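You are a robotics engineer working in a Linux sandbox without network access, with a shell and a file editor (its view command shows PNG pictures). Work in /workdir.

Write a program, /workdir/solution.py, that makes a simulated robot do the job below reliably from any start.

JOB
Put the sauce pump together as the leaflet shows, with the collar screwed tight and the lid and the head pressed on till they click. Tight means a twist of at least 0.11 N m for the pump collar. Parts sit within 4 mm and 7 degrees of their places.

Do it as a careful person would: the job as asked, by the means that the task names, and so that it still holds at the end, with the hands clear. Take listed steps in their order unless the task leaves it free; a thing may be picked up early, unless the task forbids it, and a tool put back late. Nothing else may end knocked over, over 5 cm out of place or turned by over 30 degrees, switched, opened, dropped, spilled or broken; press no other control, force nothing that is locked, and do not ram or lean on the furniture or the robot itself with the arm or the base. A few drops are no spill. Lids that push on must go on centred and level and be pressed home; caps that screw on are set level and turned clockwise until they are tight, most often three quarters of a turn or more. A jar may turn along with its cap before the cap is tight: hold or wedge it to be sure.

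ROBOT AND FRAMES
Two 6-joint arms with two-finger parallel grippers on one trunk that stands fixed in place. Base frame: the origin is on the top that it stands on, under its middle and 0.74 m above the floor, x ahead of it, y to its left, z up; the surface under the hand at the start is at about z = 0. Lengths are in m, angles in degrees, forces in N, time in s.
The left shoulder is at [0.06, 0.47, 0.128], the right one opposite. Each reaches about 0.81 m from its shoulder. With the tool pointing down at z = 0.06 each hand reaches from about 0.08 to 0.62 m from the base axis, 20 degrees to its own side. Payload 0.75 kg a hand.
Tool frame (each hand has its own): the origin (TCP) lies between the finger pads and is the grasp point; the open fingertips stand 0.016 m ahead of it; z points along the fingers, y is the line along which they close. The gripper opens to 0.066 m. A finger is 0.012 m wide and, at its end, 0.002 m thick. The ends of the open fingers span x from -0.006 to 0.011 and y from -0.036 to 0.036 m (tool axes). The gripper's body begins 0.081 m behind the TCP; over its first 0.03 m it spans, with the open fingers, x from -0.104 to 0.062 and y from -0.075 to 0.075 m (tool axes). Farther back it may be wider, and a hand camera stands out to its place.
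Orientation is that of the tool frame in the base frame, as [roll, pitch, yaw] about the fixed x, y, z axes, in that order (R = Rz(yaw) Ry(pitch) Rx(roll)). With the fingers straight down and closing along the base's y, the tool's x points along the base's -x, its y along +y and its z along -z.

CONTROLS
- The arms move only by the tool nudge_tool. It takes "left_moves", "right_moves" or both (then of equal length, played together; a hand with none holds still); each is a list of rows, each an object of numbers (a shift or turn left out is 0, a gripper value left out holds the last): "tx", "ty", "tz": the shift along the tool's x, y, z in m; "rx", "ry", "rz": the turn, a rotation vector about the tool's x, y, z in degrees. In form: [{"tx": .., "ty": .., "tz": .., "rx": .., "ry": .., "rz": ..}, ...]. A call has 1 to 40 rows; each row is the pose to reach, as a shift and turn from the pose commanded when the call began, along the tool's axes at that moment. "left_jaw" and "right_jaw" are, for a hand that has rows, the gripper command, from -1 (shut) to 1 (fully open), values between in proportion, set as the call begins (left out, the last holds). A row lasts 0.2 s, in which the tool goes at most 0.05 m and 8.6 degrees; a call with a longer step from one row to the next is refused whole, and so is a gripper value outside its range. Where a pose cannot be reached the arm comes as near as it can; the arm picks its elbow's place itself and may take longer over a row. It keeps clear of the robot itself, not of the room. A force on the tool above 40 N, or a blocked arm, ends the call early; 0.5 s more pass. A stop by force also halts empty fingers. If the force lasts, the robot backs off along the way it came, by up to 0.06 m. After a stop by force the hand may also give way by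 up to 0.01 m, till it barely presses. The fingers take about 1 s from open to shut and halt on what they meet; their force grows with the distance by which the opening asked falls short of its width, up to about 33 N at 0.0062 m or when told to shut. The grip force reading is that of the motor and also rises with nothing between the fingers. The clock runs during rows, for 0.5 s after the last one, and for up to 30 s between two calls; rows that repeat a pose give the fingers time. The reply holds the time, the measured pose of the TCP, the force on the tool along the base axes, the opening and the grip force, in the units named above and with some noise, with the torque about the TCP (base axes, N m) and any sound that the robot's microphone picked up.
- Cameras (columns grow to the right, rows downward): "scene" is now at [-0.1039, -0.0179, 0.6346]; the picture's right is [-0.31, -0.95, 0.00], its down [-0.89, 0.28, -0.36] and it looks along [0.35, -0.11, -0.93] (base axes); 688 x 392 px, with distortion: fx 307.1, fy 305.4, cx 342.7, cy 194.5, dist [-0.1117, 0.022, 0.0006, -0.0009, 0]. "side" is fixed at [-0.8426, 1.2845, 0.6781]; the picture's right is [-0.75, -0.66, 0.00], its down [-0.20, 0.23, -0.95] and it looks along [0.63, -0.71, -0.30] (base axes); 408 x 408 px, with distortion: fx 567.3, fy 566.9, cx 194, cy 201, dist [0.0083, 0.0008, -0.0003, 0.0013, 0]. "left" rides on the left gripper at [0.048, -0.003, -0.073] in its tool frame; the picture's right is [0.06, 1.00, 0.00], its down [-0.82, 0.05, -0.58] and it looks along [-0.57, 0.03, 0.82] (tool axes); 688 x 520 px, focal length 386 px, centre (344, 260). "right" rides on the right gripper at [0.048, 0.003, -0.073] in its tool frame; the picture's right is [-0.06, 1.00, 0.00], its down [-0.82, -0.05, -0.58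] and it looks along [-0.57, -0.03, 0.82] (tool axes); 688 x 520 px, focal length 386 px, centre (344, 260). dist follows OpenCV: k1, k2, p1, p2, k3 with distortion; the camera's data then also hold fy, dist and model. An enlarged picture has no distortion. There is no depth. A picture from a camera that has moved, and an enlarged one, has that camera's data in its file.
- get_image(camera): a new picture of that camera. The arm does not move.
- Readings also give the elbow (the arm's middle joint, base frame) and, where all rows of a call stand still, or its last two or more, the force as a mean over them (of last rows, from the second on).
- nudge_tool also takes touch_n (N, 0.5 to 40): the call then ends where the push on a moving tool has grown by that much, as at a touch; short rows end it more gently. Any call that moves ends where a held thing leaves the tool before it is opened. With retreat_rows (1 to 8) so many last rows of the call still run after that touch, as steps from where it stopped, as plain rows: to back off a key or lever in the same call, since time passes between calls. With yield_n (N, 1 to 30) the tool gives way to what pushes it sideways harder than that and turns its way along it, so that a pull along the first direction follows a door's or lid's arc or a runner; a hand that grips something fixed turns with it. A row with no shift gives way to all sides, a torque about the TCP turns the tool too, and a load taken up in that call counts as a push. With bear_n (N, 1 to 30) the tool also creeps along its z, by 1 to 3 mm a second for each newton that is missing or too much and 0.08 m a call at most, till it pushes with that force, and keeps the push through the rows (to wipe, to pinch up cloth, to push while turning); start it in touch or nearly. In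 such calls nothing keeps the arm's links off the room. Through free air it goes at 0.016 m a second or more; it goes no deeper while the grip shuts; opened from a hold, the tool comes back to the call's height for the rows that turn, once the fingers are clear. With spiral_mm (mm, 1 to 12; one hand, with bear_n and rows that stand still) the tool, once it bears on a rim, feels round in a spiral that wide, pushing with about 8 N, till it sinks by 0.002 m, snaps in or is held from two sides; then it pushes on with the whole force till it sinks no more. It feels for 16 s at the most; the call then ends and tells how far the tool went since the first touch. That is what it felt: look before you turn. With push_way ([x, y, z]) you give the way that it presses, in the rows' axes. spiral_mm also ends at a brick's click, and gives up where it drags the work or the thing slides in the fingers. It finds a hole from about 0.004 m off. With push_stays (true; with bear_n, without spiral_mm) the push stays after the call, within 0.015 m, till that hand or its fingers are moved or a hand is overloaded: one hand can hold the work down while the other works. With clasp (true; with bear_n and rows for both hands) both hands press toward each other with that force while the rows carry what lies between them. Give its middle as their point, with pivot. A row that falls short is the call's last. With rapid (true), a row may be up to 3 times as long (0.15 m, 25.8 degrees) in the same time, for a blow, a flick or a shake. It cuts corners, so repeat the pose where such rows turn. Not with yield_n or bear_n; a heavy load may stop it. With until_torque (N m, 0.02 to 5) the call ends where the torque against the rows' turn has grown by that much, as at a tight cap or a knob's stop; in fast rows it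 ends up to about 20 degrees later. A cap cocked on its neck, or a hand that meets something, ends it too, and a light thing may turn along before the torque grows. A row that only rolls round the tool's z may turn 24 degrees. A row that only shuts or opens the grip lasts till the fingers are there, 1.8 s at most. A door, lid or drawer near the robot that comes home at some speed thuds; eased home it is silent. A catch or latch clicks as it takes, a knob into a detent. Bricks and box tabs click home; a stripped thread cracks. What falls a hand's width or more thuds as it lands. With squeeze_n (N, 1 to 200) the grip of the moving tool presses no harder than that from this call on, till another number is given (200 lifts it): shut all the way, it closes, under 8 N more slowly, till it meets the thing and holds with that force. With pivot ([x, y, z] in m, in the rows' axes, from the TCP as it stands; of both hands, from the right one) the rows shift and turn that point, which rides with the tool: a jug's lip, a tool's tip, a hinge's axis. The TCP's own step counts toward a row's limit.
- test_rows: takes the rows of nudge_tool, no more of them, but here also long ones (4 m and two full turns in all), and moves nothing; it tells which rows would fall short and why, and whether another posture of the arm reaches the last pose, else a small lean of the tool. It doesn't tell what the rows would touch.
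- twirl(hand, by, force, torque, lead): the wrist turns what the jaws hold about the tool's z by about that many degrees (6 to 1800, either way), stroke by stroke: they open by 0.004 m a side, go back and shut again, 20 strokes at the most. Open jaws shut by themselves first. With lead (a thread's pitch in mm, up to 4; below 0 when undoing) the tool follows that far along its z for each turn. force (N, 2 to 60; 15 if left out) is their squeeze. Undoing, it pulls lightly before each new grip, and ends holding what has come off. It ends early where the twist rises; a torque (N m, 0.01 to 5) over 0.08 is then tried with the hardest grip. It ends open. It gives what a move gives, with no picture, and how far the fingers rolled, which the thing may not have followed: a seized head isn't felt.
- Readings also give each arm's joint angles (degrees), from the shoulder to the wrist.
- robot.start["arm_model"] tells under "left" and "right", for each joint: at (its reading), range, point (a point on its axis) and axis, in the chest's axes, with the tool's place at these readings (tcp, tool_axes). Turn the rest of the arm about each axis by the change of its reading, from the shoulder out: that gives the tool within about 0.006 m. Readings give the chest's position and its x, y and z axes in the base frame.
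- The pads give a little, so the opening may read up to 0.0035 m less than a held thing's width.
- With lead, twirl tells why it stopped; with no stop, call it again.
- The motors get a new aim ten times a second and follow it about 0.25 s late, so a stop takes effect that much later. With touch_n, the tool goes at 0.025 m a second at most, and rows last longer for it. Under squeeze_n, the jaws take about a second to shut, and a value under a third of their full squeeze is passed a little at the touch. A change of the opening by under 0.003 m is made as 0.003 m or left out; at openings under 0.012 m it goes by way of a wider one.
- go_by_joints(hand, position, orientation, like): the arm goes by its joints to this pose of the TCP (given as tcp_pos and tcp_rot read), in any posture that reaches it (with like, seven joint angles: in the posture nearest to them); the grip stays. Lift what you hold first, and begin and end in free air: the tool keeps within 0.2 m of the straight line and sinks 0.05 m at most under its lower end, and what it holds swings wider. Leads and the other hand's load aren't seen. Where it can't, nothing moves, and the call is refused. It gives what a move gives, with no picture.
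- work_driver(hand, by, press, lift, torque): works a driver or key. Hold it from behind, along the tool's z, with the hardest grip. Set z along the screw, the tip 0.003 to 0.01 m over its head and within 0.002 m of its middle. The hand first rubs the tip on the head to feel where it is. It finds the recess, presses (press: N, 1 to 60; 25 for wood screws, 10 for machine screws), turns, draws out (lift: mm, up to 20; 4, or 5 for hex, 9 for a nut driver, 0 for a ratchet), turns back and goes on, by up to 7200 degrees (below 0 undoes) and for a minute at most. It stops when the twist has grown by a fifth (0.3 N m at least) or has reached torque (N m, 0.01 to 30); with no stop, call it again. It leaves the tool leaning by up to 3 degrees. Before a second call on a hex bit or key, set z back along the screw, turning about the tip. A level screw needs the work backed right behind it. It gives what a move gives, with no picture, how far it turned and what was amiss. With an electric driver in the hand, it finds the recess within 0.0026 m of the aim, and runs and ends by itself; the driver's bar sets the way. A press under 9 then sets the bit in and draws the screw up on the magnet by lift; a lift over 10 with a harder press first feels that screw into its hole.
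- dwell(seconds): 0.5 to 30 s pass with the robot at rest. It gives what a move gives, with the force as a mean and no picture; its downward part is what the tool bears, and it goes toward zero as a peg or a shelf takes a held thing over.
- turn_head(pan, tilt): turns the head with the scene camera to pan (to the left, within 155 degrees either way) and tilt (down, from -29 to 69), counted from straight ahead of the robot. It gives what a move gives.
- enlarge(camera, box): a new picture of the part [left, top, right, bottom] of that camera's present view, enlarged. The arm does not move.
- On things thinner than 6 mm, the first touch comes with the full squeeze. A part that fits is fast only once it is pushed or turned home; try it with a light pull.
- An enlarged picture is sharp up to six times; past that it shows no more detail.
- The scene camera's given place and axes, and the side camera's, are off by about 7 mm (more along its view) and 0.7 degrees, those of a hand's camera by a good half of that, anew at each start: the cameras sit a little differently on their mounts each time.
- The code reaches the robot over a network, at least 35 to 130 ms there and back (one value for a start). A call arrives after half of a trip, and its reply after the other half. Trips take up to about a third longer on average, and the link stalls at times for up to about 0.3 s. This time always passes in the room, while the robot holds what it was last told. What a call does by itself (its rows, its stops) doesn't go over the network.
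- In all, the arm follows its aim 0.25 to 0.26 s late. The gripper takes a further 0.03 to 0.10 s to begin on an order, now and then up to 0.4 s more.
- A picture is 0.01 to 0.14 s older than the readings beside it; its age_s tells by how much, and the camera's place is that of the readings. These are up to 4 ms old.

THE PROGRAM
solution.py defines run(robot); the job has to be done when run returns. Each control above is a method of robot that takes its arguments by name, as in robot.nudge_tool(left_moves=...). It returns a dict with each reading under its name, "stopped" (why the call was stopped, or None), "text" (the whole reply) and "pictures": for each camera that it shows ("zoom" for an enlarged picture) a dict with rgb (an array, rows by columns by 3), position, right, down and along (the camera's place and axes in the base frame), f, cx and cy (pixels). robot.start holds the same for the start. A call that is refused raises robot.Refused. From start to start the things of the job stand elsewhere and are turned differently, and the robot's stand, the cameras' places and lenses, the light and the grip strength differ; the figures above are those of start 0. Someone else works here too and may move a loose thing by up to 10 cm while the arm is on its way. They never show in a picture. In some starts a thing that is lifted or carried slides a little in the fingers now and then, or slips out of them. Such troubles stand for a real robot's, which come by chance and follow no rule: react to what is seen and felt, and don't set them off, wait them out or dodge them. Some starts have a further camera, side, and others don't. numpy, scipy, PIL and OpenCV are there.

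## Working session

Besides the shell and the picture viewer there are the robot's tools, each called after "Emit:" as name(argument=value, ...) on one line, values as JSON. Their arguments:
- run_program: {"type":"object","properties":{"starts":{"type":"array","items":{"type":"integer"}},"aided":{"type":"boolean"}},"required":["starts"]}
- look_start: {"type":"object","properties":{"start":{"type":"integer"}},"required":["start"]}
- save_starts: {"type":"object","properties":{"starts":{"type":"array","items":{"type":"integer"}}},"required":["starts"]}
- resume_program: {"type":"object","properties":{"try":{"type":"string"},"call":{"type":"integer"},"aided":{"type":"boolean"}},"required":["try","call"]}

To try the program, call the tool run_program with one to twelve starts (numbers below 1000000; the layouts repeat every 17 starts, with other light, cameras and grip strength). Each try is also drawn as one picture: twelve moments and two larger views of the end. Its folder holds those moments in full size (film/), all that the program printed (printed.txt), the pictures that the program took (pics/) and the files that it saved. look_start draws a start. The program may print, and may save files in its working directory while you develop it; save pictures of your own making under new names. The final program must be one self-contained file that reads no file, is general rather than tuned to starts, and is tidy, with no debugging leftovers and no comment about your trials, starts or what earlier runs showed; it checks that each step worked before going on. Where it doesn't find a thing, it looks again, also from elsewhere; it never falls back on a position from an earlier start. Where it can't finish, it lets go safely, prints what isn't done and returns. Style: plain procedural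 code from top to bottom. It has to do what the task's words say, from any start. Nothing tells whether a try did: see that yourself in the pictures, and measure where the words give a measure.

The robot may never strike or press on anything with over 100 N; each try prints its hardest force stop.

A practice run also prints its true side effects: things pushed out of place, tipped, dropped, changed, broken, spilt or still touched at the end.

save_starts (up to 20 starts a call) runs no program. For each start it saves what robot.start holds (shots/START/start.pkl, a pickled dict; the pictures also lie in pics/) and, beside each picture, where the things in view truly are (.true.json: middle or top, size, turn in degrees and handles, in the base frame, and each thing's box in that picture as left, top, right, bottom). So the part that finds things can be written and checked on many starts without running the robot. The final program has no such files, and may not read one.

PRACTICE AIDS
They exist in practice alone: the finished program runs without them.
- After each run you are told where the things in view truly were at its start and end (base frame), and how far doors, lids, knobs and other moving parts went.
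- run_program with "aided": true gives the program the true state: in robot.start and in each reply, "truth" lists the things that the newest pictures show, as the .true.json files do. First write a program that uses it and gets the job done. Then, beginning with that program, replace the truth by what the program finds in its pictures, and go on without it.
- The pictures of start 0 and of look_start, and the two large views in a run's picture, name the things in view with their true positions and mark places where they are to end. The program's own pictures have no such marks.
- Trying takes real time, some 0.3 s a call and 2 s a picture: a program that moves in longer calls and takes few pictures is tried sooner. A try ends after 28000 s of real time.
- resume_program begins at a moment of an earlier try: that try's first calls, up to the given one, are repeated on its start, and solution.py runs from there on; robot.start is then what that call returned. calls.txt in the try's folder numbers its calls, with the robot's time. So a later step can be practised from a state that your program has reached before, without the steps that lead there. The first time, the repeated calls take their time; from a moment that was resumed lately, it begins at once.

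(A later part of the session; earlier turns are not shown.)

```bash
cd /workdir; grep -l -i crack runs/*/log.txt; for s in 0 2 3 4 6 7 8 11 12 14 15 16; do grep -E " roll " runs/021_start$s/log.txt | sed -E 's/.*roll ([0-9.]+) q6 ([-0-9.]+) M \[.*, (.*)\] collar ([0-9.]+) ([-0-9.]+) lid ([-0-9.]+) pot (.*)/\1 \2 \3 \5 \6 \7/' | awk -v s=$s '{if($1>5) a=a" "$3; else b=b" "$3"("$4")"; l=$5" "$6; if(NR==1) f=l} END{print s":"a" |"b" | "f" -> "l}' | sed 's/\.0)/)/g; s/ 0\././g'; done
```

```text
0:.13.11.14.11.15.1.16 -0.09 |.02(-90).13(-91).15(-92).14(-92).3(-92).31(-93).36(-93) | -14.0 -116.0 -> -15.0 -116.0
2:.12.12.16.15.13.15.16.12 -0.11 |.04(-74).27(-74).4(-75) | -60.0 -68.0 -> -60.0 -68.0
3:.09.13.13.12.15.13.13.18 -0.32 |.03(-87).35(-88) | 95.0 -59.0 -> 95.0 -59.0
4:.14.15.14.18.13.11.21.13 -0.24 | -0.03(164).34(164) | -104.0 104.0 -> -105.0 104.0
6:.14.13.13.1.18.14.1 -0.33 | -0.21(-120).12(-120).37(-121) | -62.0 -135.0 -> -62.0 -135.0
7:.15.15.12.12.13.15.15.16 -0.21 | -0.07(-117).14(-117).39(-118) | 77.0 -39.0 -> 77.0 -39.0
8:.13.15.14.14.16.15.1 -0.07 |.12(127).12(126).16(125).42(125) | 85.0 -172.0 -> 84.0 -172.0
11:.18.18.2.16.18.15.18.2 -0.28 | -0.09(116).38(116) | -53.0 170.0 -> -54.0 170.0
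12:.16.17.16.17.17.16.19 -0.17 | -0.03(43).17(42).14(42).24(41).44(41) | -22.0 -16.0 -> -23.0 -16.0
14:.17.16.17.15.15.14.13.1 -0.19 |.05(-82).28(-82).29(-82).37(-83) | -148.0 -4.0 -> -149.0 -4.0
15:.15.16.15.13.12.16.16.21 -0.12 |.02(170).38(170) | -120.0 153.0 -> -120.0 153.0
16:.15.1.13.13.15.11.16.13 -0.17 | -0.04(159).16(159).36(158) | 60.0 -88.0 -> 60.0 -88.0
```

```bash
cd /workdir && wc -l src/*.py && cat src/00_head.py src/60_look.py
```

```text
   23 src/00_head.py
  219 src/10_geometry.py
   83 src/20_arm.py
  257 src/30_vision.py
  180 src/40_find.py
  175 src/50_motion.py
   92 src/55_paths.py
  226 src/60_look.py
  165 src/70_grasp.py
  124 src/80_take.py
  206 src/85_insert.py
   87 src/90_run.py
 1837 total
"""Puts the sauce pump together: lid, barrel, ball, spring, plunger, collar, head.

Every thing has a shape model whose edges are fitted to the pictures. The fitted poses give the grasps,
the obstacles for the arms and the corrections with which a held part is lined up with its place.
Lengths are in metres and angles in radians, except in tables marked mm or degrees.
"""
import cv2
import numpy as np
from numpy.linalg import inv, norm
from scipy.sparse.csgraph import dijkstra
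from scipy.spatial.distance import cdist
from scipy.spatial.transform import Rotation

MM = 0.001
DEG = np.pi / 180
UP = np.array([0.0, 0.0, 1.0])
RNG = np.random.default_rng(0)


class Setback(Exception):
    """A step did not work out and has to be begun again."""


# ---------------------------------------------------------------- looking

LENSES = {}  # camera -> its frame, focal length, centre and size
CUBE = np.c_[tuple(grid(*[(-1, 1)] * 3))]
SIGHT = unit(np.array([-0.3, 0, 0.954]))  # in the tool's axes: where a hand's camera sees past the fingers
# How far a thing may have gone unnoticed, as (mm, degrees): the pot, a loose part, a held part along the tool's axes.
SHIFTED = (1.5, 1.5, 0), 0
LOOSE = (2.5, 2.5, 0.7), 3
IN_FINGERS = (1.5, 0.3, 1.5), (0.7, 3, 0.7)
SEEN = 0.3  # the share of its edges that a thing shows at the least when it is where it was fitted
WELL_SEEN = 0.45


def camera_pose(picture):
    axes = np.c_[picture['right'], picture['down'], picture['along']]
    return pose(picture['position'], Rotation.from_matrix(axes).as_matrix())


def get_ready(robot):
    """Sets up the frames of the robot, and finds where each hand's camera sits from the fingers that it sees."""
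    put('pole', pose(axes=spin(1, -11 * DEG)))
    for hand in SIDE:
        put(hand + ' base', pose((0.06, 0.47 * SIDE[hand], 0)))
        ARMS[hand] = dict(errors=np.zeros(15), doubt=np.diag(np.r_[LASTING, PASSING] ** 2), lead=SAG, push=0 * SAG)
    note(robot.turn_head(pan=0, tilt=62))
    for camera in ('scene', *SIDE):
        picture = robot.get_image(camera=camera)['pictures'][camera]
        view = view_of(picture, camera + ' camera')
        LENSES[camera] = {key: view[key] for key in ('camera', 'f', 'centre', 'size')}
        put(view['camera'], camera_pose(picture), camera if camera in SIDE else None)
        if camera in SIDE:
            fit([view], [[camera]], {view['camera']: ((3, 2.5, 4), 0.4)})


def enlarge(robot, camera, box):
    return robot.enlarge(camera=camera, box=[int(round(side)) for side in box])['pictures']['zoom']


def look(robot, camera, place=(0, 0, 0), reach=10.0):
    """A view of what lies within reach of a place, as large as it will go; by default all that the camera sees."""
    lens = LENSES[camera]
    pixels = project(lens, place + 0.75 * reach * CUBE)
    size = lens['size'] * np.clip((np.ptp(pixels, axis=0) / lens['size']).max(), 0.2, 1)
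    corner = np.clip(project(lens, place) - size / 2, 0, lens['size'] - size)
    return view_of(enlarge(robot, camera, np.r_[corner, corner + size]), lens['camera'])


def keep(view):
    """A view that stays good after its camera has moved on."""
    put('earlier ' + view['camera'], world(view['camera']))
    return {**view, 'camera': 'earlier ' + view['camera'], 'arms': [arm_now(hand) for hand in SIDE]}


def overview(robot):
    """One sharp view of the whole table, pieced together from enlarged pictures of the scene camera."""
    f, centre, whole = 850, np.array([850, 420]), np.zeros((1020, 1700, 3), np.uint8)
    for left, top in zip(*grid((64, 395, 230), (58, 160, 262))):
        tile = enlarge(robot, 'scene', (left, top, left + 229, top + 130))
        scale = f / tile['f']
        warp = np.c_[scale * np.eye(2), centre - scale * np.array([tile['cx'], tile['cy']]) + (scale - 1) / 2]
        cv2.warpAffine(tile['rgb'], warp, whole.shape[1::-1], whole, borderMode=cv2.BORDER_TRANSPARENT)
    return make_view(whole, f, centre, 'scene camera')


def level_scene(view):
    """Corrects the height and the lean of the scene camera by the things that stand flat on the table."""
    flat = [name for name in FLAT[::-1] if name in FRAMES]
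    doubts = {name: ((6, 6, 0), (0, 0, 1)) for name in flat}
    fit([view], [[name] for name in flat], {view['camera']: ((0, 0, 10), (0.7, 0.7, 0)), **doubts})


def holder(name):
    return next((hand for hand in SIDE if name in FRAMES and hand in ancestry(name)), None)


def best_of(views, groups, doubts, information, loose=None):
    """The best of several fits, from each view in turn. A loose frame may also be off by four times its doubt."""
    before, results = dict(FRAMES), []
    phases = np.arange(12) * 30 * DEG if loose and groups == [['spring']] else np.zeros(len(views) * (1 + bool(loose)))
    for count, (scale, phase) in enumerate(zip(*grid((1, 4) if loose else 1, phases))):
        FRAMES.update(before)
        put('coil', world('coil') @ pose(axes=spin(2, phase)))
        wider = {name: [np.array(part) * (scale if name == loose else 1) for part in doubt] for name, doubt in doubts.items()}
        quality, left = fit(np.roll(views, count), groups, wider, information)
        results.append((np.nansum(quality) - 0.04 * scale, np.roll(quality, -count, 0), left, dict(FRAMES)))
    _, quality, left, frames = max(results, key=lambda result: result[0])
    FRAMES.update(frames)
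    return quality.T, left


def observe(views, name, doubt=(0, 0), others=()):
    """Fits the pot, the boards and a thing to fresh views, and learns where the hands are.

    The thing comes last or, if it then shows badly, first; a held thing slides about the point that is gripped.
    The result tells how well each thing showed in each view.
    """
    hands = [hand for hand in SIDE if hand == holder(name) or any(hand in ancestry(view['camera']) for view in views)]
    anchors = [other for other in ('pot', *BOARDS) if other in FRAMES and other != name]
    loose = holder(name) + ' grip' if holder(name) else name
    doubts = {**{anchor: ((1.5, 1.5, 0), (0, 0, 0.5 * (anchor != 'pot'))) for anchor in anchors},
              **{hand: hand_doubt(hand) for hand in hands}, 'scene camera': (0.5, 0.05), **dict(others), loose: doubt}
    stages = [(anchors, [[other for other in family(anchor) if other not in family(name)] for anchor in anchors], None),
              ([name], [family(name)], loose)]
    before, results = dict(FRAMES), []
    for order in (stages, stages[::-1]):
        FRAMES.update(before)
        shown, information = {}, None
        for names, groups, frame in order:
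            quality, information = best_of(views, groups, doubts, information, frame)
            shown.update(zip(names, quality))
        results.append((np.nansum([*shown.values(), 2 * shown[name]]), shown, dict(FRAMES)))
        if not (shown[name] < SEEN).any():
            break
    _, shown, frames = max(results, key=lambda result: result[0])
    FRAMES.update(frames)
    for hand in hands:
        learn(hand)
    return {other: np.nan_to_num(quality) for other, quality in shown.items()}


def post_camera(robot, hand, place, distances, elevations, prefer=lambda eyes: 0.0):
    """Takes a hand to where its camera has a clear sight of a place from one of the distances and elevations."""
    distance, elevation, azimuth, roll = grid(distances, np.array(elevations) * DEG, np.arange(0, 360, 12) * DEG,
                                              np.array([-30, 0, 30, 150, 180, 210]) * DEG)
    facing = spin(2, azimuth) @ spin(1, np.pi / 2 + elevation) @ spin(2, roll)
    eyes = place - distance[:, None] * facing[:, :, 2]
    axes = facing @ spin(1, -np.arcsin(SIGHT[0]))
    cost, q = strain(hand, pose(eyes - axes @ FRAMES[hand + ' camera'][1][:3, 3], axes)[:, None])
    cost = cost + prefer(eyes) + 0.1 * norm(q[:, 0] - ARMS[hand]['q'], axis=1)
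    for i in np.argsort(cost)[:np.isfinite(cost).sum()]:
        if clearance(hand, q[i], ARMS[hand]['width'])[0] > 0.025 and not hidden(place[None], eyes[i], (hand, 'pot', *FITS))[0]:
            travel(robot, hand, q[i, 0])
            return True
    return False


def park(robot):
    for hand in sorted(SIDE, key=lambda hand: -world(hand)[2, 3]):
        travel(robot, hand, parked(hand))


def is_there(view, name):
    """Whether a known thing still lies where it did, as far as the view can tell."""
    before = world(name)
    if sum(len(outline(view, other)[0]) for other in family(name)) < 0.5 * len(outline(view, name, alone=True)[0]):
        return True
    doubt = (1.5, 1.5, 0), 0 if name in ('pot', 'ball') else 1
    if best_fit(view, name, [before], doubt, colour_of(view, name)) < LIKE_ENOUGH:
        put(name, before)
        return False
    return True


def survey(robot):
    """Clears the view and brings the places of all loose things up to date."""
    park(robot)
    view = overview(robot)
    first = 'pot' not in FRAMES
    loose = [name for name in COLOUR if FRAMES.get(name, (None,))[0] is None]
    lost = [name for name in loose if name not in FRAMES or not is_there(view, name)]
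    for name in set(lost) & set(FRAMES) - {'pot', 'leaflet'}:
        del FRAMES[name]
    for name in lost:
        if not find(view, name) and name == 'pot':
            hunt(robot, name)
        if name == 'pot' and first:
            level_scene(view)


def hunt(robot, name):
    """Searches for a thing with the hands' cameras, first where the scene camera cannot see."""
    spots = np.c_[tuple(grid(np.arange(-0.06, back_wall() - 0.04, 0.02), np.arange(-0.52, 0.53, 0.02), 0.016))]
    spots = spots[np.min([thing_distance(other, apply(inv(world(other)), spots)) for other in present()], 0) > 0.005]
    odds = (0.15 + hidden(spots, world('scene camera')[:3, 3])) * np.exp(-(norm(spots - (0.22, 0, 0), axis=1) / 0.3) ** 2)
    if name in MISSED:
        odds += 5 * (norm((spots - MISSED[name])[:, :2], axis=1) < 0.04)
    nearness = np.exp(-(cdist(spots, spots) / 0.07) ** 2)
    for _ in range(14):
        best = (nearness @ odds).argmax()
        for hand in sorted(SIDE, key=lambda hand: -SIDE[hand] * spots[best, 1]):
            travel(robot, OTHER[hand], parked(OTHER[hand]))
            if post_camera(robot, hand, spots[best], (0.26, 0.32), (55, 70, 85), lambda eyes: -2 * eyes[:, 0]):
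                view = look(robot, hand)
                if 'pot' in FRAMES and name != 'pot':
                    observe([view], 'pot', SHIFTED)
                if find(view, name):
                    return
                pixels = project(view, spots)
                inside = np.all((pixels > 40) & (pixels < view['size'] - 40), 1)
                odds[inside & ~hidden(spots, world(view['camera'])[:3, 3])] *= 0.1
                break
        odds *= 1 - 0.7 * nearness[best]
    raise Setback(f'the {name} is nowhere to be seen')


def read_label(robot):
    """Turns the frame of the pot so that its x axis points through the middle of the label."""
    middle = apply(world('pot'), 0.07 * UP)
    views = [look(robot, 'scene', middle, 0.1)]
    for hand in SIDE:
        side = unit(np.array([0.5, 0.87 * SIDE[hand], 0]))
        post_camera(robot, hand, middle, (0.24, 0.3), (25, 35, 45), lambda eyes: -3 * unit((eyes - middle) * [1, 1, 0]) @ side)
        view = look(robot, hand, middle, 0.16)
        observe([view], 'pot', SHIFTED)
        views.append(keep(view))
        travel(robot, hand, parked(hand))
    put('pot', pose(world('pot')[:3, 3], spin(2, label_direction(views))))


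def label_direction(views):
    """The steel mirrors the wood of the table, the label does not: its top edge is a step in colour."""
    angles = np.arange(360) * DEG
    outward = np.c_[np.cos(angles), np.sin(angles), 0 * angles]
    evidence = np.zeros(360)
    for view in views:
        eye, warmth = world(view['camera'])[:3, 3], []
        for height in (0.079, 0.082, 0.089, 0.092):
            P = world('pot')[:3, 3] + 0.048 * outward + height * UP
            column, row = project(view, P).round().astype(int).clip(0, view['size'] - 1).T
            red, green, _ = view['smooth'][row, column].T
            warmth.append(red / green)
        facing = (outward * unit(eye - P)).sum(1) * ~hidden(P + 0.001 * outward - 0.007 * UP, eye, SIDE)
        evidence += ramp(facing, 0.15, 0.5) * (ramp(np.array([-1, -1, 1, 1]) @ warmth / 2, 0.01, 0.06) - 0.5)
    return angles[((np.cos(angles[:, None] - angles) > np.cos(44.5 * DEG)) @ evidence).argmax()]
```

```bash
cd /workdir && cat src/85_insert.py src/90_run.py
```

```text
# ---------------------------------------------------------------- putting in

GAP = 5 * MM  # at which a part is lined up above its place
TIGHT_HEIGHT = 26.3 * MM  # of the screwed collar above the lid
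WRIST_FRICTION = 0.11
TWIST = 0.22  # N m, twice what is asked for


def mouth_of(name):
    return apply(world(FITS[name][0]), FITS[name][1] * MM * UP)


def views_of_mouth(robot, name, cameras):
    return [look(robot, camera, mouth_of(name), 0.09 if name == 'lid' else 0.06) for camera in cameras]


def post_viewer(robot, hand, name):
    """Sets a free hand to watch the place of a part from the side, or parks it; gives a list with its camera, or none."""
    place = mouth_of(name) + GAP * UP
    ahead = unit((place - world('scene camera')[:3, 3]) * [1, 1, 0])
    if post_camera(robot, hand, place, (0.19, 0.24, 0.3), (15, 25, 35),
                   lambda eyes: 0.8 * np.abs(unit(eyes - place) @ ahead) + 4 * norm(eyes - place, axis=1).clip(0.24)):
        return [hand]
    travel(robot, hand, parked(hand))
    return []


def watch(robot, name, cameras):
    """Brings the poses of a held part and of its place up to date."""
    guide = FITS[name][0]
    wobble = {} if guide == 'pot' else {guide: ((0.5, 0.5, 0.7), (0.3, 0.3, 0))}
    shown = observe(views_of_mouth(robot, name, cameras), name, doubt_of(name), wobble)
    if shown[name].max() < SEEN:
        raise Setback(f'the {name} is not seen in the fingers')
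    if shown['pot'].max() < WELL_SEEN:
        raise Setback('the pot is not where it was')


def aim(name, turn, depth):
    """The pose of the tool for a depth of the held part, and the part's nose in the tool's frame."""
    upright = inv(turn @ grip_of(name))
    return seat(name, depth) @ inv(upright), apply(upright, FITS[name][2] * MM * UP)


def line_up(robot, name, turn, cameras):
    """Brings the nose of a held part exactly over its place, looking again after each move."""
    hand = holder(name)
    for _ in range(8):
        watch(robot, name, cameras)
        error = miss(hand, *aim(name, turn, -GAP))
        if norm(error[:2]) < 1.1 * MM and abs(error[2]) < 3.5 * MM and norm(error[3:]) < 2.2 * DEG:
            return
        if error[2] < -0.012:
            settle(robot, hand, *aim(name, turn, -GAP - 0.007), tolerances(UP, 2, 3, 2))
        else:
            settle(robot, hand, *aim(name, turn, -GAP), tolerances(UP, 0.7, 2.5, 2))
    raise Setback(f'the {name} could not be lined up')


def sink(robot, name, turn, depth):
    """Lowers a held part and tells whether it got to the depth. The arm is soft, so a part that catches is not pushed hard."""
    hand, (tool, nose) = holder(name), aim(name, turn, depth)
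    if miss(hand, tool, nose)[2] < -0.016:
        drive(robot, hand, straight(hand, tool), 0.005)
    for most in (0.016, 0.005):
        short = -miss(hand, tool, nose)[2]
        if short > 0.003:
            near = pose(max(short - most, 0) * UP) @ tool
            drive(robot, hand, [trim(hand, near, nose, tolerances(UP, 0.4, 2, 2))[0]], 0.006)
    return miss(hand, tool, nose)[2] > -0.0045


def press(robot, name):
    """Pushes a held part straight down, ever harder, till it clicks."""
    hand = holder(name)
    start = world(hand)
    for push in np.arange(6, 46, 2.5):
        tool = pose(np.r_[start[:2, 3], world(hand)[2, 3]], start[:3, :3])
        if name in CLICKED or drive(robot, hand, [inverse(hand, tool)], push=push, free=False)[hand + '_ft_force'][2] > 33:
            break
    drive(robot, hand, [ARMS[hand]['q']], free=False)


def bring(robot, name):
    """Takes a held part to above its place, by way of the other hand if need be; gives the turn in which it goes in."""
    for _ in range(2):
        hand = holder(name)
        cost = placings(hand, name, grip_of(name), ARMS[hand]['width'])
        if np.isfinite(cost.min()):
            turn = turns(name)[cost.argmin()]
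            travel(robot, hand, inverse(hand, aim(name, turn, hover_depth(name))[0]))
            return turn
        hand_over(robot, name)
    raise Setback(f'the {name} cannot be put in as it is held')


def insert(robot, name):
    """Lines a held part up with its place, lowers it and lets go."""
    turn, hand = bring(robot, name), holder(name)
    cameras = [hand, 'scene', *post_viewer(robot, OTHER[hand], name)]
    for _ in range(5):
        line_up(robot, name, turn, cameras)
        last = release_depth(name, turn @ grip_of(name), ARMS[hand]['width'])
        if sink(robot, name, turn, min(7 * MM, last)):
            break
    else:
        raise Setback(f'the {name} does not go in')
    if name in PRESSED:
        press(robot, name)
    elif last > 10 * MM:
        for depth in np.linspace(7 * MM, last, 2 + int(last / 0.026))[1:]:
            watch(robot, name, cameras)
            if not sink(robot, name, turn, depth) and depth < last:
                raise Setback(f'the {name} sticks')
    put(name, world(name))
    let_go(robot, hand)


def shows_in_bore(robot, name):
    """Looks straight down the barrel. Its bottom is dark; the ball covers a third of it, the spring most of the rest."""
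    hand = min(SIDE, key=lambda hand: norm(shoulder_of(hand) - mouth_of(name)))
    travel(robot, OTHER[hand], parked(OTHER[hand]))
    for _ in range(4):
        post_camera(robot, hand, mouth_of(name), (0.125, 0.14, 0.16), (90,))
        if observe([look(robot, hand)], 'pot', SHIFTED)['pot'][0] < SEEN:
            raise Setback('the pot is not where it was')
        above = world(hand + ' camera')[:3, 3] - mouth_of(name)
        if norm(above[:2]) < 0.005:
            view = look(robot, hand, mouth_of(name), 0.02)
            disc = np.c_[tuple(grid(*[np.linspace(-9.5, 9.5, 96) * MM] * 2, 0))]
            column, row = project(view, mouth_of(name) + disc[norm(disc, axis=1) < 9.5 * MM]).round().astype(int).T
            light = cv2.GaussianBlur(view['rgb'][:, :, 1], (0, 0), 1.5)[row, column]
            dark = (light < 0.62 * np.median(light)).mean() * (9.5 / 11 * (1 + 0.115 / above[2])) ** 2
            return dark < (0.83 if name == 'ball' else 0.42)
    raise Setback('there is no view down the barrel')


def shows_at_mouth(robot, name):
    """Looks for a part from all sides, in its place and then where it was let go."""
    hands = sorted(SIDE, key=lambda hand: -norm(world(hand)[:3, 3] - mouth_of(name)))
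    views = views_of_mouth(robot, name, ['scene'] + [camera for hand in hands for camera in post_viewer(robot, hand, name)])
    for start in (seat(name, FITS[name][3] * MM), world(name)):
        put(name, start)
        shown = observe(views, name, ((1, 1, 2.5), 1.2))
        if shown['pot'].max() < WELL_SEEN:
            raise Setback('the pot is not where it was')
        if shown[name].max() > WELL_SEEN and np.median(shown[name]) > SEEN:
            return True
    return False


def is_seated(robot, name):
    """Looks whether a part that was let go over the pot sits in its place. If not, it is a loose thing again."""
    guide, _, _, way = FITS[name]
    if name in ('ball', 'spring'):
        put(name, seat(name, way * MM))
    if not (shows_in_bore if name in ('ball', 'spring') else shows_at_mouth)(robot, name):
        del FRAMES[name]
        return False
    off = twist_between(seat(name, way * MM), world(name))
    slack = 1 * MM if name in PRESSED and name not in CLICKED else 2.5 * MM
    if norm(off[:2]) < 5 * MM and abs(off[2]) < slack and lean(world(name)) < 5 * DEG:
        put(name, world(name), 'lid' if name == 'collar' else guide)
    return FRAMES[name][0] is not None


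def screw_collar(robot):
    """Takes the collar from straight above and turns it clockwise, stroke by stroke, till it is tight."""
    tools = world('lid') @ pose(0.06 * UP) @ pose(axes=spin(2, np.arange(0, 360, 10) * DEG) @ spin(1, np.pi))
    options = []
    for hand in SIDE:
        cost, q = strain(hand, np.stack([tools @ pose(-STANDOFF * UP), tools], 1))
        options += [(cost[i] + abs(q[i, 0, 5] + 50 * DEG), hand, i) for i in np.nonzero(np.isfinite(cost))[0]]
    if not options:
        raise Setback('the collar is out of reach')
    _, hand, i = min(options)
    travel(robot, OTHER[hand], parked(OTHER[hand]))
    set_jaws(robot, hand, FULL_WIDTH)
    travel(robot, hand, inverse(hand, tools[i] @ pose(-STANDOFF * UP)))
    tight = False
    for _ in range(16):
        for _ in range(2):
            views = [look(robot, hand), look(robot, 'scene', mouth_of('barrel'), 0.09)]
            if observe(views, 'collar', ((0.3, 0.3, 1), (0.5, 0.5, 0)))['collar'].max() < SEEN:
                raise Setback('the collar is not where it was')
            tool = pose(apply(world('lid'), 0.06 * UP), tools[i, :3, :3])
            near = norm(miss(hand, tool, 0 * UP)[:3]) < 0.008
            if not tight:
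                settle(robot, hand, tool, 0 * UP, tolerances(UP, 1.5 if near else 2.5, 3, 2))
            if near:
                break
        height = world('collar')[2, 3] - world('lid')[2, 3]
        if tight and height < TIGHT_HEIGHT + 1.5 * MM:
            return let_go(robot, hand)
        start = ARMS[hand]['q'][5]
        set_jaws(robot, hand, 0, squeeze_n=200)
        drive(robot, hand, [ARMS[hand]['q']], push=6, free=False)
        tight = bool(roll(robot, hand, 98, 2.5, until_torque=0.15)['stopped'])
        if tight:
            tight = any(roll(robot, hand, 0.7, 1)[hand + '_moment'][2] > WRIST_FRICTION + TWIST for _ in range(12))
        drive(robot, hand, [ARMS[hand]['q']], free=False)
        set_jaws(robot, hand, 0.06)
        roll(robot, hand, (start - ARMS[hand]['q'][5]) / DEG, 12)
    raise Setback('the collar does not get tight')


# ---------------------------------------------------------------- the job

ATTEMPTS = 7


def get_bearings(robot):
    """Finds all things, and shows the pot to each hand's camera to learn the errors of that arm."""
    for hand in SIDE:
        drive(robot, hand, [parked(hand)])
    survey(robot)
    for hand in SIDE:
        post_camera(robot, hand, apply(world('pot'), 0.06 * UP), (0.33,), (45, 55, 65))
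        observe([look(robot, hand)], 'pot', SHIFTED)


def install(robot, name):
    """One go at a part, from wherever it now is."""
    if name in FRAMES and not holder(name) and is_over_pot(name) and is_seated(robot, name):
        return
    survey(robot)
    if name == 'head':
        read_label(robot)
    if name not in FRAMES:
        hunt(robot, name)
    if not holder(name):
        fetch(robot, name)
    insert(robot, name)
    if not is_seated(robot, name):
        raise Setback(f'the {name} does not sit in its place')


def tighten(robot):
    survey(robot)
    screw_collar(robot)


def recover(robot):
    """After a setback: feels what each hand still holds, and takes the hands out of tight places."""
    note(robot.dwell(seconds=1.5))
    for hand in SIDE:
        for name in family(hand):
            if ARMS[hand]['width'] < 0.005 or name in CLICKED:
                put(name, world(name))
                if not is_over_pot(name):
                    del FRAMES[name]
    for hand in sorted(SIDE, key=lambda hand: len(family(hand))):
        if family(hand):
            lift(robot, family(hand)[0])
        elif clearance(hand, ARMS[hand]['q'][None], ARMS[hand]['width'])[0] < 0.012:
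            let_go(robot, hand)


def attempt(robot, step, *arguments):
    """Tells whether a step ran to its end."""
    try:
        step(robot, *arguments)
    except (Setback, robot.Refused) as trouble:
        print(f'Setback: {trouble}')
        return False
    return True


def persist(robot, step, *arguments):
    """Tries a step till it has worked; tells whether it did."""
    for _ in range(ATTEMPTS):
        if attempt(robot, step, *arguments):
            return True
        attempt(robot, recover)
    return False


def clear_away(robot):
    """Puts down whatever is still held and takes both hands away from the work."""
    for hand in SIDE:
        for name in family(hand):
            set_down(robot, name)
    park(robot)


def run(robot):
    get_ready(robot)
    steps = [('finding the things', get_bearings)] + [(f'putting in the {name}', install, name) for name in FITS]
    steps.insert(-1, ('tightening the collar', tighten))
    while steps and persist(robot, *steps[0][1:]):
        steps.pop(0)
    persist(robot, clear_away)
    print('Not done: ' + ', '.join(step[0] for step in steps) if steps else 'The sauce pump is put together.')
```

```bash
cd /workdir && cat src/70_grasp.py src/80_take.py
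```

```text
# ---------------------------------------------------------------- choosing grasps

# In the leaflet's order: what a part goes onto, the heights on that and on the part that meet first, and how far
# the part then goes down (mm).
FITS = {'lid': ('pot', 118, 0, 14), 'barrel': ('lid', 40, 0, 115.4), 'ball': ('barrel', 130, -6.5, 124.5),
        'spring': ('barrel', 130, 0, 107.5), 'plunger': ('barrel', 130, 0, 32.5), 'collar': ('plunger', 100, 32, 58),
        'head': ('plunger', 100, 0, 15)}
INNER = ('barrel', 'ball', 'spring', 'plunger')
PRESSED = ('lid', 'head')
# The cylinders by which a part may be held: radius, lowest and highest point, and heights to aim at (mm).
GRIPS = {'lid': [(20, 19, 39, (27, 31, 35))], 'ball': [(6.5, 0, 0, (0,))],
         'barrel': [(14.5, 119, 129.5, (123, 126, 129)), (14.5, 70, 115, (88, 96, 102))],
         'spring': [(10.2, 0.5, 74.5, (5, 11, 25, 50, 64, 70))], 'plunger': [(6, 25, 98, (65, 80, 90))],
         'collar': [(24.8, 1, 33.5, (8, 17, 26))], 'head': [(19, 16.5, 27.5, (20, 23, 26)), (10.8, 1, 14, (4, 7))]}
PAD_MIDDLE = 4 * MM  # along the tool's x
STANDOFF = 0.045
GRASPS = {}
TRIED = []  # the poses of the tool at which a grasp was begun


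def grasps(name):
    """All sound ways to hold a part: the tool's poses in its frame, the widths, the points held, and the costs."""
    if name not in GRASPS:
        rows = []
        for radius, low, high, heights in GRIPS[name]:
            height, tilt, depth = grid(np.array(heights) * MM, np.arange(-165, 181, 15) * DEG, np.array([12.5, 11, 6, 0]) * MM)
            tools = pose(height[:, None] * UP, spin(1, np.pi - tilt)) @ pose(-depth[:, None] * UP - [PAD_MIDDLE, 0, 0])
            x, _, z = apply(inv(tools), np.arange(low, high + 0.1, 0.5)[:, None] * MM * UP).transpose(2, 0, 1) / MM
            on_pad = (z > -12) & (z < 14) & (x > -0.17 * (15.7 - z)) & (x < 8.5 + 0.24 * (15.7 - z))
            length = on_pad.sum(1) / 2 + 10 * (name == 'ball')
            cost = 5 / (length + 0.1) + 4 / (15.7 - np.where(on_pad, z, 15).min(1)) + 0.6 * np.abs(tilt) * (name in PRESSED)
            for turn in pose(axes=spin(2, np.arange(0, 360, 15) * DEG)):
                spheres = hand_spheres((2 * radius + 3) * MM)
                if name == 'head' or not turn[1, 0] and turn[0, 0] > 0:
                    gap = thing_distance(name, apply(turn @ tools, spheres[:, :3]).reshape(-1, 3)).reshape(len(tools), -1)
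                    sound = ((gap - spheres[:, 3]).min(1) > 1.3 * MM) & (length >= 5)
                rows.append((turn @ tools[sound], np.full(sound.sum(), 2 * radius * MM), height[sound], cost[sound]))
        GRASPS[name] = [np.concatenate(column) for column in zip(*rows)]
    return GRASPS[name]


def opening(width):
    return np.minimum(width + 0.015, FULL_WIDTH)


def seat(name, depth):
    """The upright pose of a part that has gone a depth past the first meeting with what it goes onto."""
    guide, mouth, nose, way = FITS[name]
    place = apply(world(guide), mouth * MM * UP)
    share = np.clip(np.asarray(depth)[..., None] / (way * MM), 0, 1)
    aside = (world('pot')[:3, 3] - place) * [1, 1, 0]
    return pose(place + share * aside - (nose * MM + np.asarray(depth)[..., None]) * UP, world('pot')[:3, :3])


def hover_depth(name):
    return SKIN[name][:, 2].min() - FITS[name][2] * MM - 0.025


def turns(name):
    """The ways in which a part may be turned from its upright pose without any difference to the job."""
    if name == 'ball':
        azimuth, tilt, roll = grid(np.arange(0, 360, 30) * DEG, np.array([0, 15, 30, 45]) * DEG, np.arange(0, 360, 30) * DEG)
        return pose(axes=spin(2, azimuth) @ spin(1, tilt) @ spin(2, roll - azimuth))[(tilt > 0) | (azimuth == 0)]
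    about = pose(axes=spin(2, np.arange(0, 1 if name == 'head' else 360, 15) * DEG))
    return np.concatenate([about, about @ pose(0.075 * UP, spin(0, np.pi))]) if name == 'spring' else about


def release_depth(name, grasp, width):
    """How deep a part can be lowered with a grasp before the fingertips come too near the rim."""
    _, _, nose, way = FITS[name]
    tips = hand_spheres(width)[np.r_[:15, len(FINGER):len(FINGER) + 15]]
    room = (apply(grasp, tips[:, :3])[..., 2] - tips[:, 3]).min(-1) - (nose + (6 if name == 'ball' else 2)) * MM
    return np.minimum(np.where(name in INNER, room, np.inf), way * MM)


def placings(hand, name, grasp, width):
    """For a grasp and each of the part's turns, the cost of putting the part in."""
    tools = turns(name) @ grasp
    depth = release_depth(name, tools, width)
    release = seat(name, depth) @ tools
    cost, q = strain(hand, np.stack([seat(name, hover_depth(name)) @ tools, release, release @ pose(-STANDOFF * UP)], 1))
    cost = cost + ((0 if name == 'ball' else FITS[name][3] * MM) - depth) / 0.02
    able = np.isfinite(cost)
    if able.any():
        cost[able] += crowding(hand, q[able], width + 0.008, (name,))
    return cost


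def placing_cost(hand, name, index, known):
    """The least cost of putting a part in with one of its grasps; those that differ only by a turn share it."""
    tools, widths, heights, _ = grasps(name)
    key = hand, index if name == 'head' else (*tools[index, 2].round(4), widths[index])
    if key not in known:
        known[key] = placings(hand, name, tools[index], widths[index]).min()
    return known[key]


def picking_costs(hand, name):
    """The cost of taking a part from where it lies with each of its grasps."""
    tools, widths, _, cost = grasps(name)
    tools = world(name) @ tools
    effort, q = strain(hand, np.stack([tools @ pose(-STANDOFF * UP), tools, pose(STANDOFF * UP) @ tools], 1))
    cost = cost + effort + 0.15 * norm(q[:, 0] - ARMS[hand]['q'], axis=1).clip(None, 1)
    for tried in TRIED:
        alike = np.abs((tools * tried)[:, :3, 1:3].sum(1)).min(1) > 0.85
        cost += 0.6 * alike * (norm(tools[:, :3, 3] - tried[:3, 3], axis=1) < 0.02)
    palms = apply(tools, PALM[:, :3])[..., 2] - PALM[:, 3]
    cost[palms.min(1) < 0.004] = np.inf
    able = np.isfinite(cost)
    if able.any():
        cost[able] += crowding(hand, q[able], opening(widths[able]))
    return cost


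def plan_handover(giver, name, grasp, width):
    """For a part in one hand: the other hand's grasp, and the pose of the part at which the two meet; or None."""
    taker, known = OTHER[giver], {}
    tools, widths, _, costs = grasps(name)
    retreat = pose(-np.array([0, 0.015, STANDOFF])[:, None] * UP)

    def swept(tool, opened):
        spheres = hand_spheres(opened)
        return apply(tool @ retreat, spheres[:, :3]).reshape(-1, 3), np.tile(spheres[:, 3], len(retreat))

    mine, sizes = swept(grasp, width + 0.008)
    options = []
    for index in RNG.permutation(len(tools))[:500]:
        theirs, radii = swept(tools[index], opening(widths[index]))
        gap = (cdist(mine, theirs) - sizes[:, None] - radii).min()
        if gap > 4 * MM:
            options.append((costs[index] + 6 * MM / gap, index))
    options = [(cost + placing_cost(taker, name, index, known), index) for cost, index in sorted(options)[:120]]
    meetings = pose(RNG.uniform((0.15, -0.25, 0.08), (0.42, 0.25, 0.36), (20000, 3)), Rotation.random(20000, RNG).as_matrix())
    giving, held = strain(giver, meetings[:, None] @ grasp @ retreat)
    able = np.isfinite(giving)
    meetings, giving, held = meetings[able], giving[able], held[able]
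    for cost, index in sorted(options)[:12]:
        taking, q = strain(taker, meetings[:, None] @ tools[index] @ retreat)
        effort = cost + giving + taking + 2 * meetings[:, 2, 3]
        for i in np.argsort(effort)[:min(60, np.isfinite(effort).sum())]:
            if min(clearance(giver, held[i], width, (name, taker)).min(),
                   clearance(taker, q[i], FULL_WIDTH, (name, giver)).min()) > 0.029:
                return index, meetings[i]
    return None


def choose_grasp(name, hands):
    """The hand and the grasp with which to take a part: one that also puts it in or, failing that, can pass it on."""
    best, known = (np.inf, None), {}
    costs = {hand: picking_costs(hand, name) for hand in hands}
    ranked = sorted((cost, hand, index) for hand in hands for index, cost in enumerate(costs[hand]) if np.isfinite(cost))
    for cost, hand, index in ranked:
        if cost + 0.3 > best[0]:
            break
        best = min(best, (cost + placing_cost(hand, name, index, known), (hand, index)), key=lambda pair: pair[0])
    if best[1]:
        return best[1]
    tools, widths, _, _ = grasps(name)
    for _, hand, index in ranked[:60:3]:
        if plan_handover(hand, name, tools[index], widths[index]):
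            return hand, index
    forget(name)
    raise Setback(f'no grasp of the {name} is within reach')


# ---------------------------------------------------------------- taking and letting go

def doubt_of(name):
    mm, degrees = IN_FINGERS if holder(name) else LOOSE
    return mm, 0 if name == 'ball' else degrees


def grip_of(name):
    """The pose of the tool in the frame of the part that it holds."""
    return inv(world(name)) @ world(holder(name))


def is_over_pot(name):
    return norm((world(name)[:3, 3] - world('pot')[:3, 3])[:2]) < 0.04 and world(name)[2, 3] > 0.02


def sight(robot, hand, name, earlier=()):
    """Makes sure of a part's pose with the camera of a hand that is near it, and gives that view."""
    views = [*earlier, *(look(robot, camera) for camera in dict.fromkeys([holder(name) or hand, hand]))]
    if observe(views, name, doubt_of(name))[name][-1] < SEEN:
        if not holder(name):
            forget(name)
        raise Setback(f'the {name} is not where it was')
    return keep(views[-1])


def close_on(robot, hand, name, index, view):
    """From the standoff, goes in to a grasp and shuts the fingers, which centre and square the part."""
    grasp, width, height, _ = (column[index] for column in grasps(name))
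    point = apply(inv(grasp), height * UP)
    set_jaws(robot, hand, opening(width))
    settle(robot, hand, world(name) @ grasp @ pose(-0.8 * STANDOFF * UP), point, tolerances(UP, 3, 3, 3))
    for tolerance in (2, 1):
        tool = world(name) @ grasp
        settle(robot, hand, tool, point, tolerances(tool[:3, 2], tolerance, 1.5 * tolerance, 2.5))
        if tolerance > 1:
            sight(robot, hand, name, [view])
    if norm(miss(hand, tool, point)[:3]) > 0.005:
        raise Setback(f'the fingers do not get to the {name}')
    set_jaws(robot, hand, 0, squeeze_n=12 if name == 'ball' else 200)
    if not -0.005 < ARMS[hand]['width'] - width < 0.003:
        raise Setback(f'the fingers did not close on the {name}')
    held = inv(world(hand)) @ world(name) @ pose(height * UP)
    put(hand + ' grip', world(hand) @ pose(held[:3, 3]), hand)
    put(name, world(name), hand + ' grip')
    squared = np.r_[0, -held[1, 3], 0, np.cross(held[:3, 2], held[:3, 2] * [1, 0, 1])]
    put(hand + ' grip', world(hand) @ shifted(pose(held[:3, 3]), squared), hand)


def lift(robot, name):
    """Raises a held part straight up till it is clear of what it stood on or in."""
    hand, low = holder(name), apply(world(name), SKIN[name])[:, 2].min()
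    top = max(apply(world(other), SKIN[other])[:, 2].max() for other in family('pot'))
    rise = top + 0.02 - low if is_over_pot(name) else STANDOFF + 0.01 - low
    if rise > 0.005:
        settle(robot, hand, pose(rise * UP) @ world(hand), 0 * UP, tolerances(UP, 6, 6, 5))


def let_go(robot, hand):
    """Opens the fingers a little and draws them back along their length."""
    set_jaws(robot, hand, ARMS[hand]['width'] + 0.009)
    drive(robot, hand, straight(hand, world(hand) @ pose(-STANDOFF * UP)), 0.012)


def fetch(robot, name):
    """Picks a part up from where it lies. The grasp is chosen anew after each look from close by."""
    hands = SIDE
    for looked in (False, True, True, True):
        hand, index = choose_grasp(name, hands)
        standoff = world(name) @ grasps(name)[0][index] @ pose(-STANDOFF * UP)
        gap = twist_between(world(hand), standoff)
        if looked and norm(gap[:3]) < 0.02 and norm(gap[3:]) < 10 * DEG:
            break
        travel(robot, hand, inverse(hand, standoff))
        view, hands = sight(robot, hand, name), [hand]
    TRIED.append(world(name) @ grasps(name)[0][index])
    close_on(robot, hand, name, index, view)
    MISSED.pop(name, None)
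    lift(robot, name)
    sight(robot, hand, name)


def hand_over(robot, name):
    """Passes a part to the other hand, which takes it so that it can be put in."""
    giver = holder(name)
    taker, plan = OTHER[giver], plan_handover(giver, name, grip_of(name), ARMS[giver]['width'])
    if not plan:
        set_down(robot, name)
        raise Setback(f'the {name} had to be taken anew')
    index, meeting = plan
    travel(robot, taker, parked(taker))
    travel(robot, giver, inverse(giver, meeting @ grip_of(name)))
    for distance in (2 * STANDOFF, STANDOFF):
        q = inverse(taker, world(name) @ grasps(name)[0][index] @ pose(-distance * UP))
        if joint_margin(q) > 0 or distance == STANDOFF:
            travel(robot, taker, q)
            view = sight(robot, taker, name)
    close_on(robot, taker, name, index, view)
    let_go(robot, giver)
    travel(robot, giver, parked(giver))
    sight(robot, taker, name)


def set_down(robot, name):
    """Lays a held part on an open spot of the table."""
    hand = holder(name)
    poses = pose(RNG.uniform((0.1, -0.4, 0), (0.42, 0.4, 0), (1500, 3)), spin(2, RNG.uniform(0, 2 * np.pi, 1500)))
    resting = np.array([*resting_axes(name), world(name)[:3, :3]])
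    poses = poses @ pose(axes=resting[RNG.integers(len(resting), size=1500)])
    poses[:, 2, 3] = 3 * MM - apply(poses, SKIN[name])[..., 2].min(1)
    tools = poses @ grip_of(name)
    cost, q = strain(hand, np.stack([pose(STANDOFF * UP) @ tools, tools, tools @ pose(-STANDOFF * UP)], 1))
    cost = cost + 1 - poses[:, 2, 2]
    for i in np.argsort(cost)[:np.isfinite(cost).sum()]:
        flat = floor_distance(apply(poses[i], SKIN[name])).min() > 2.9 * MM
        if flat and clearance(hand, q[i], ARMS[hand]['width'] + 0.009).min() > 4 * MM and clearance(hand, q[i, :1], FULL_WIDTH) > 0.025:
            travel(robot, hand, q[i, 0])
            sight(robot, hand, name)
            settle(robot, hand, poses[i] @ grip_of(name), 0 * UP, tolerances(UP, 5, 2, 4))
            put(name, world(name))
            return let_go(robot, hand)
    raise Setback(f'there is no room to put the {name} down')
```

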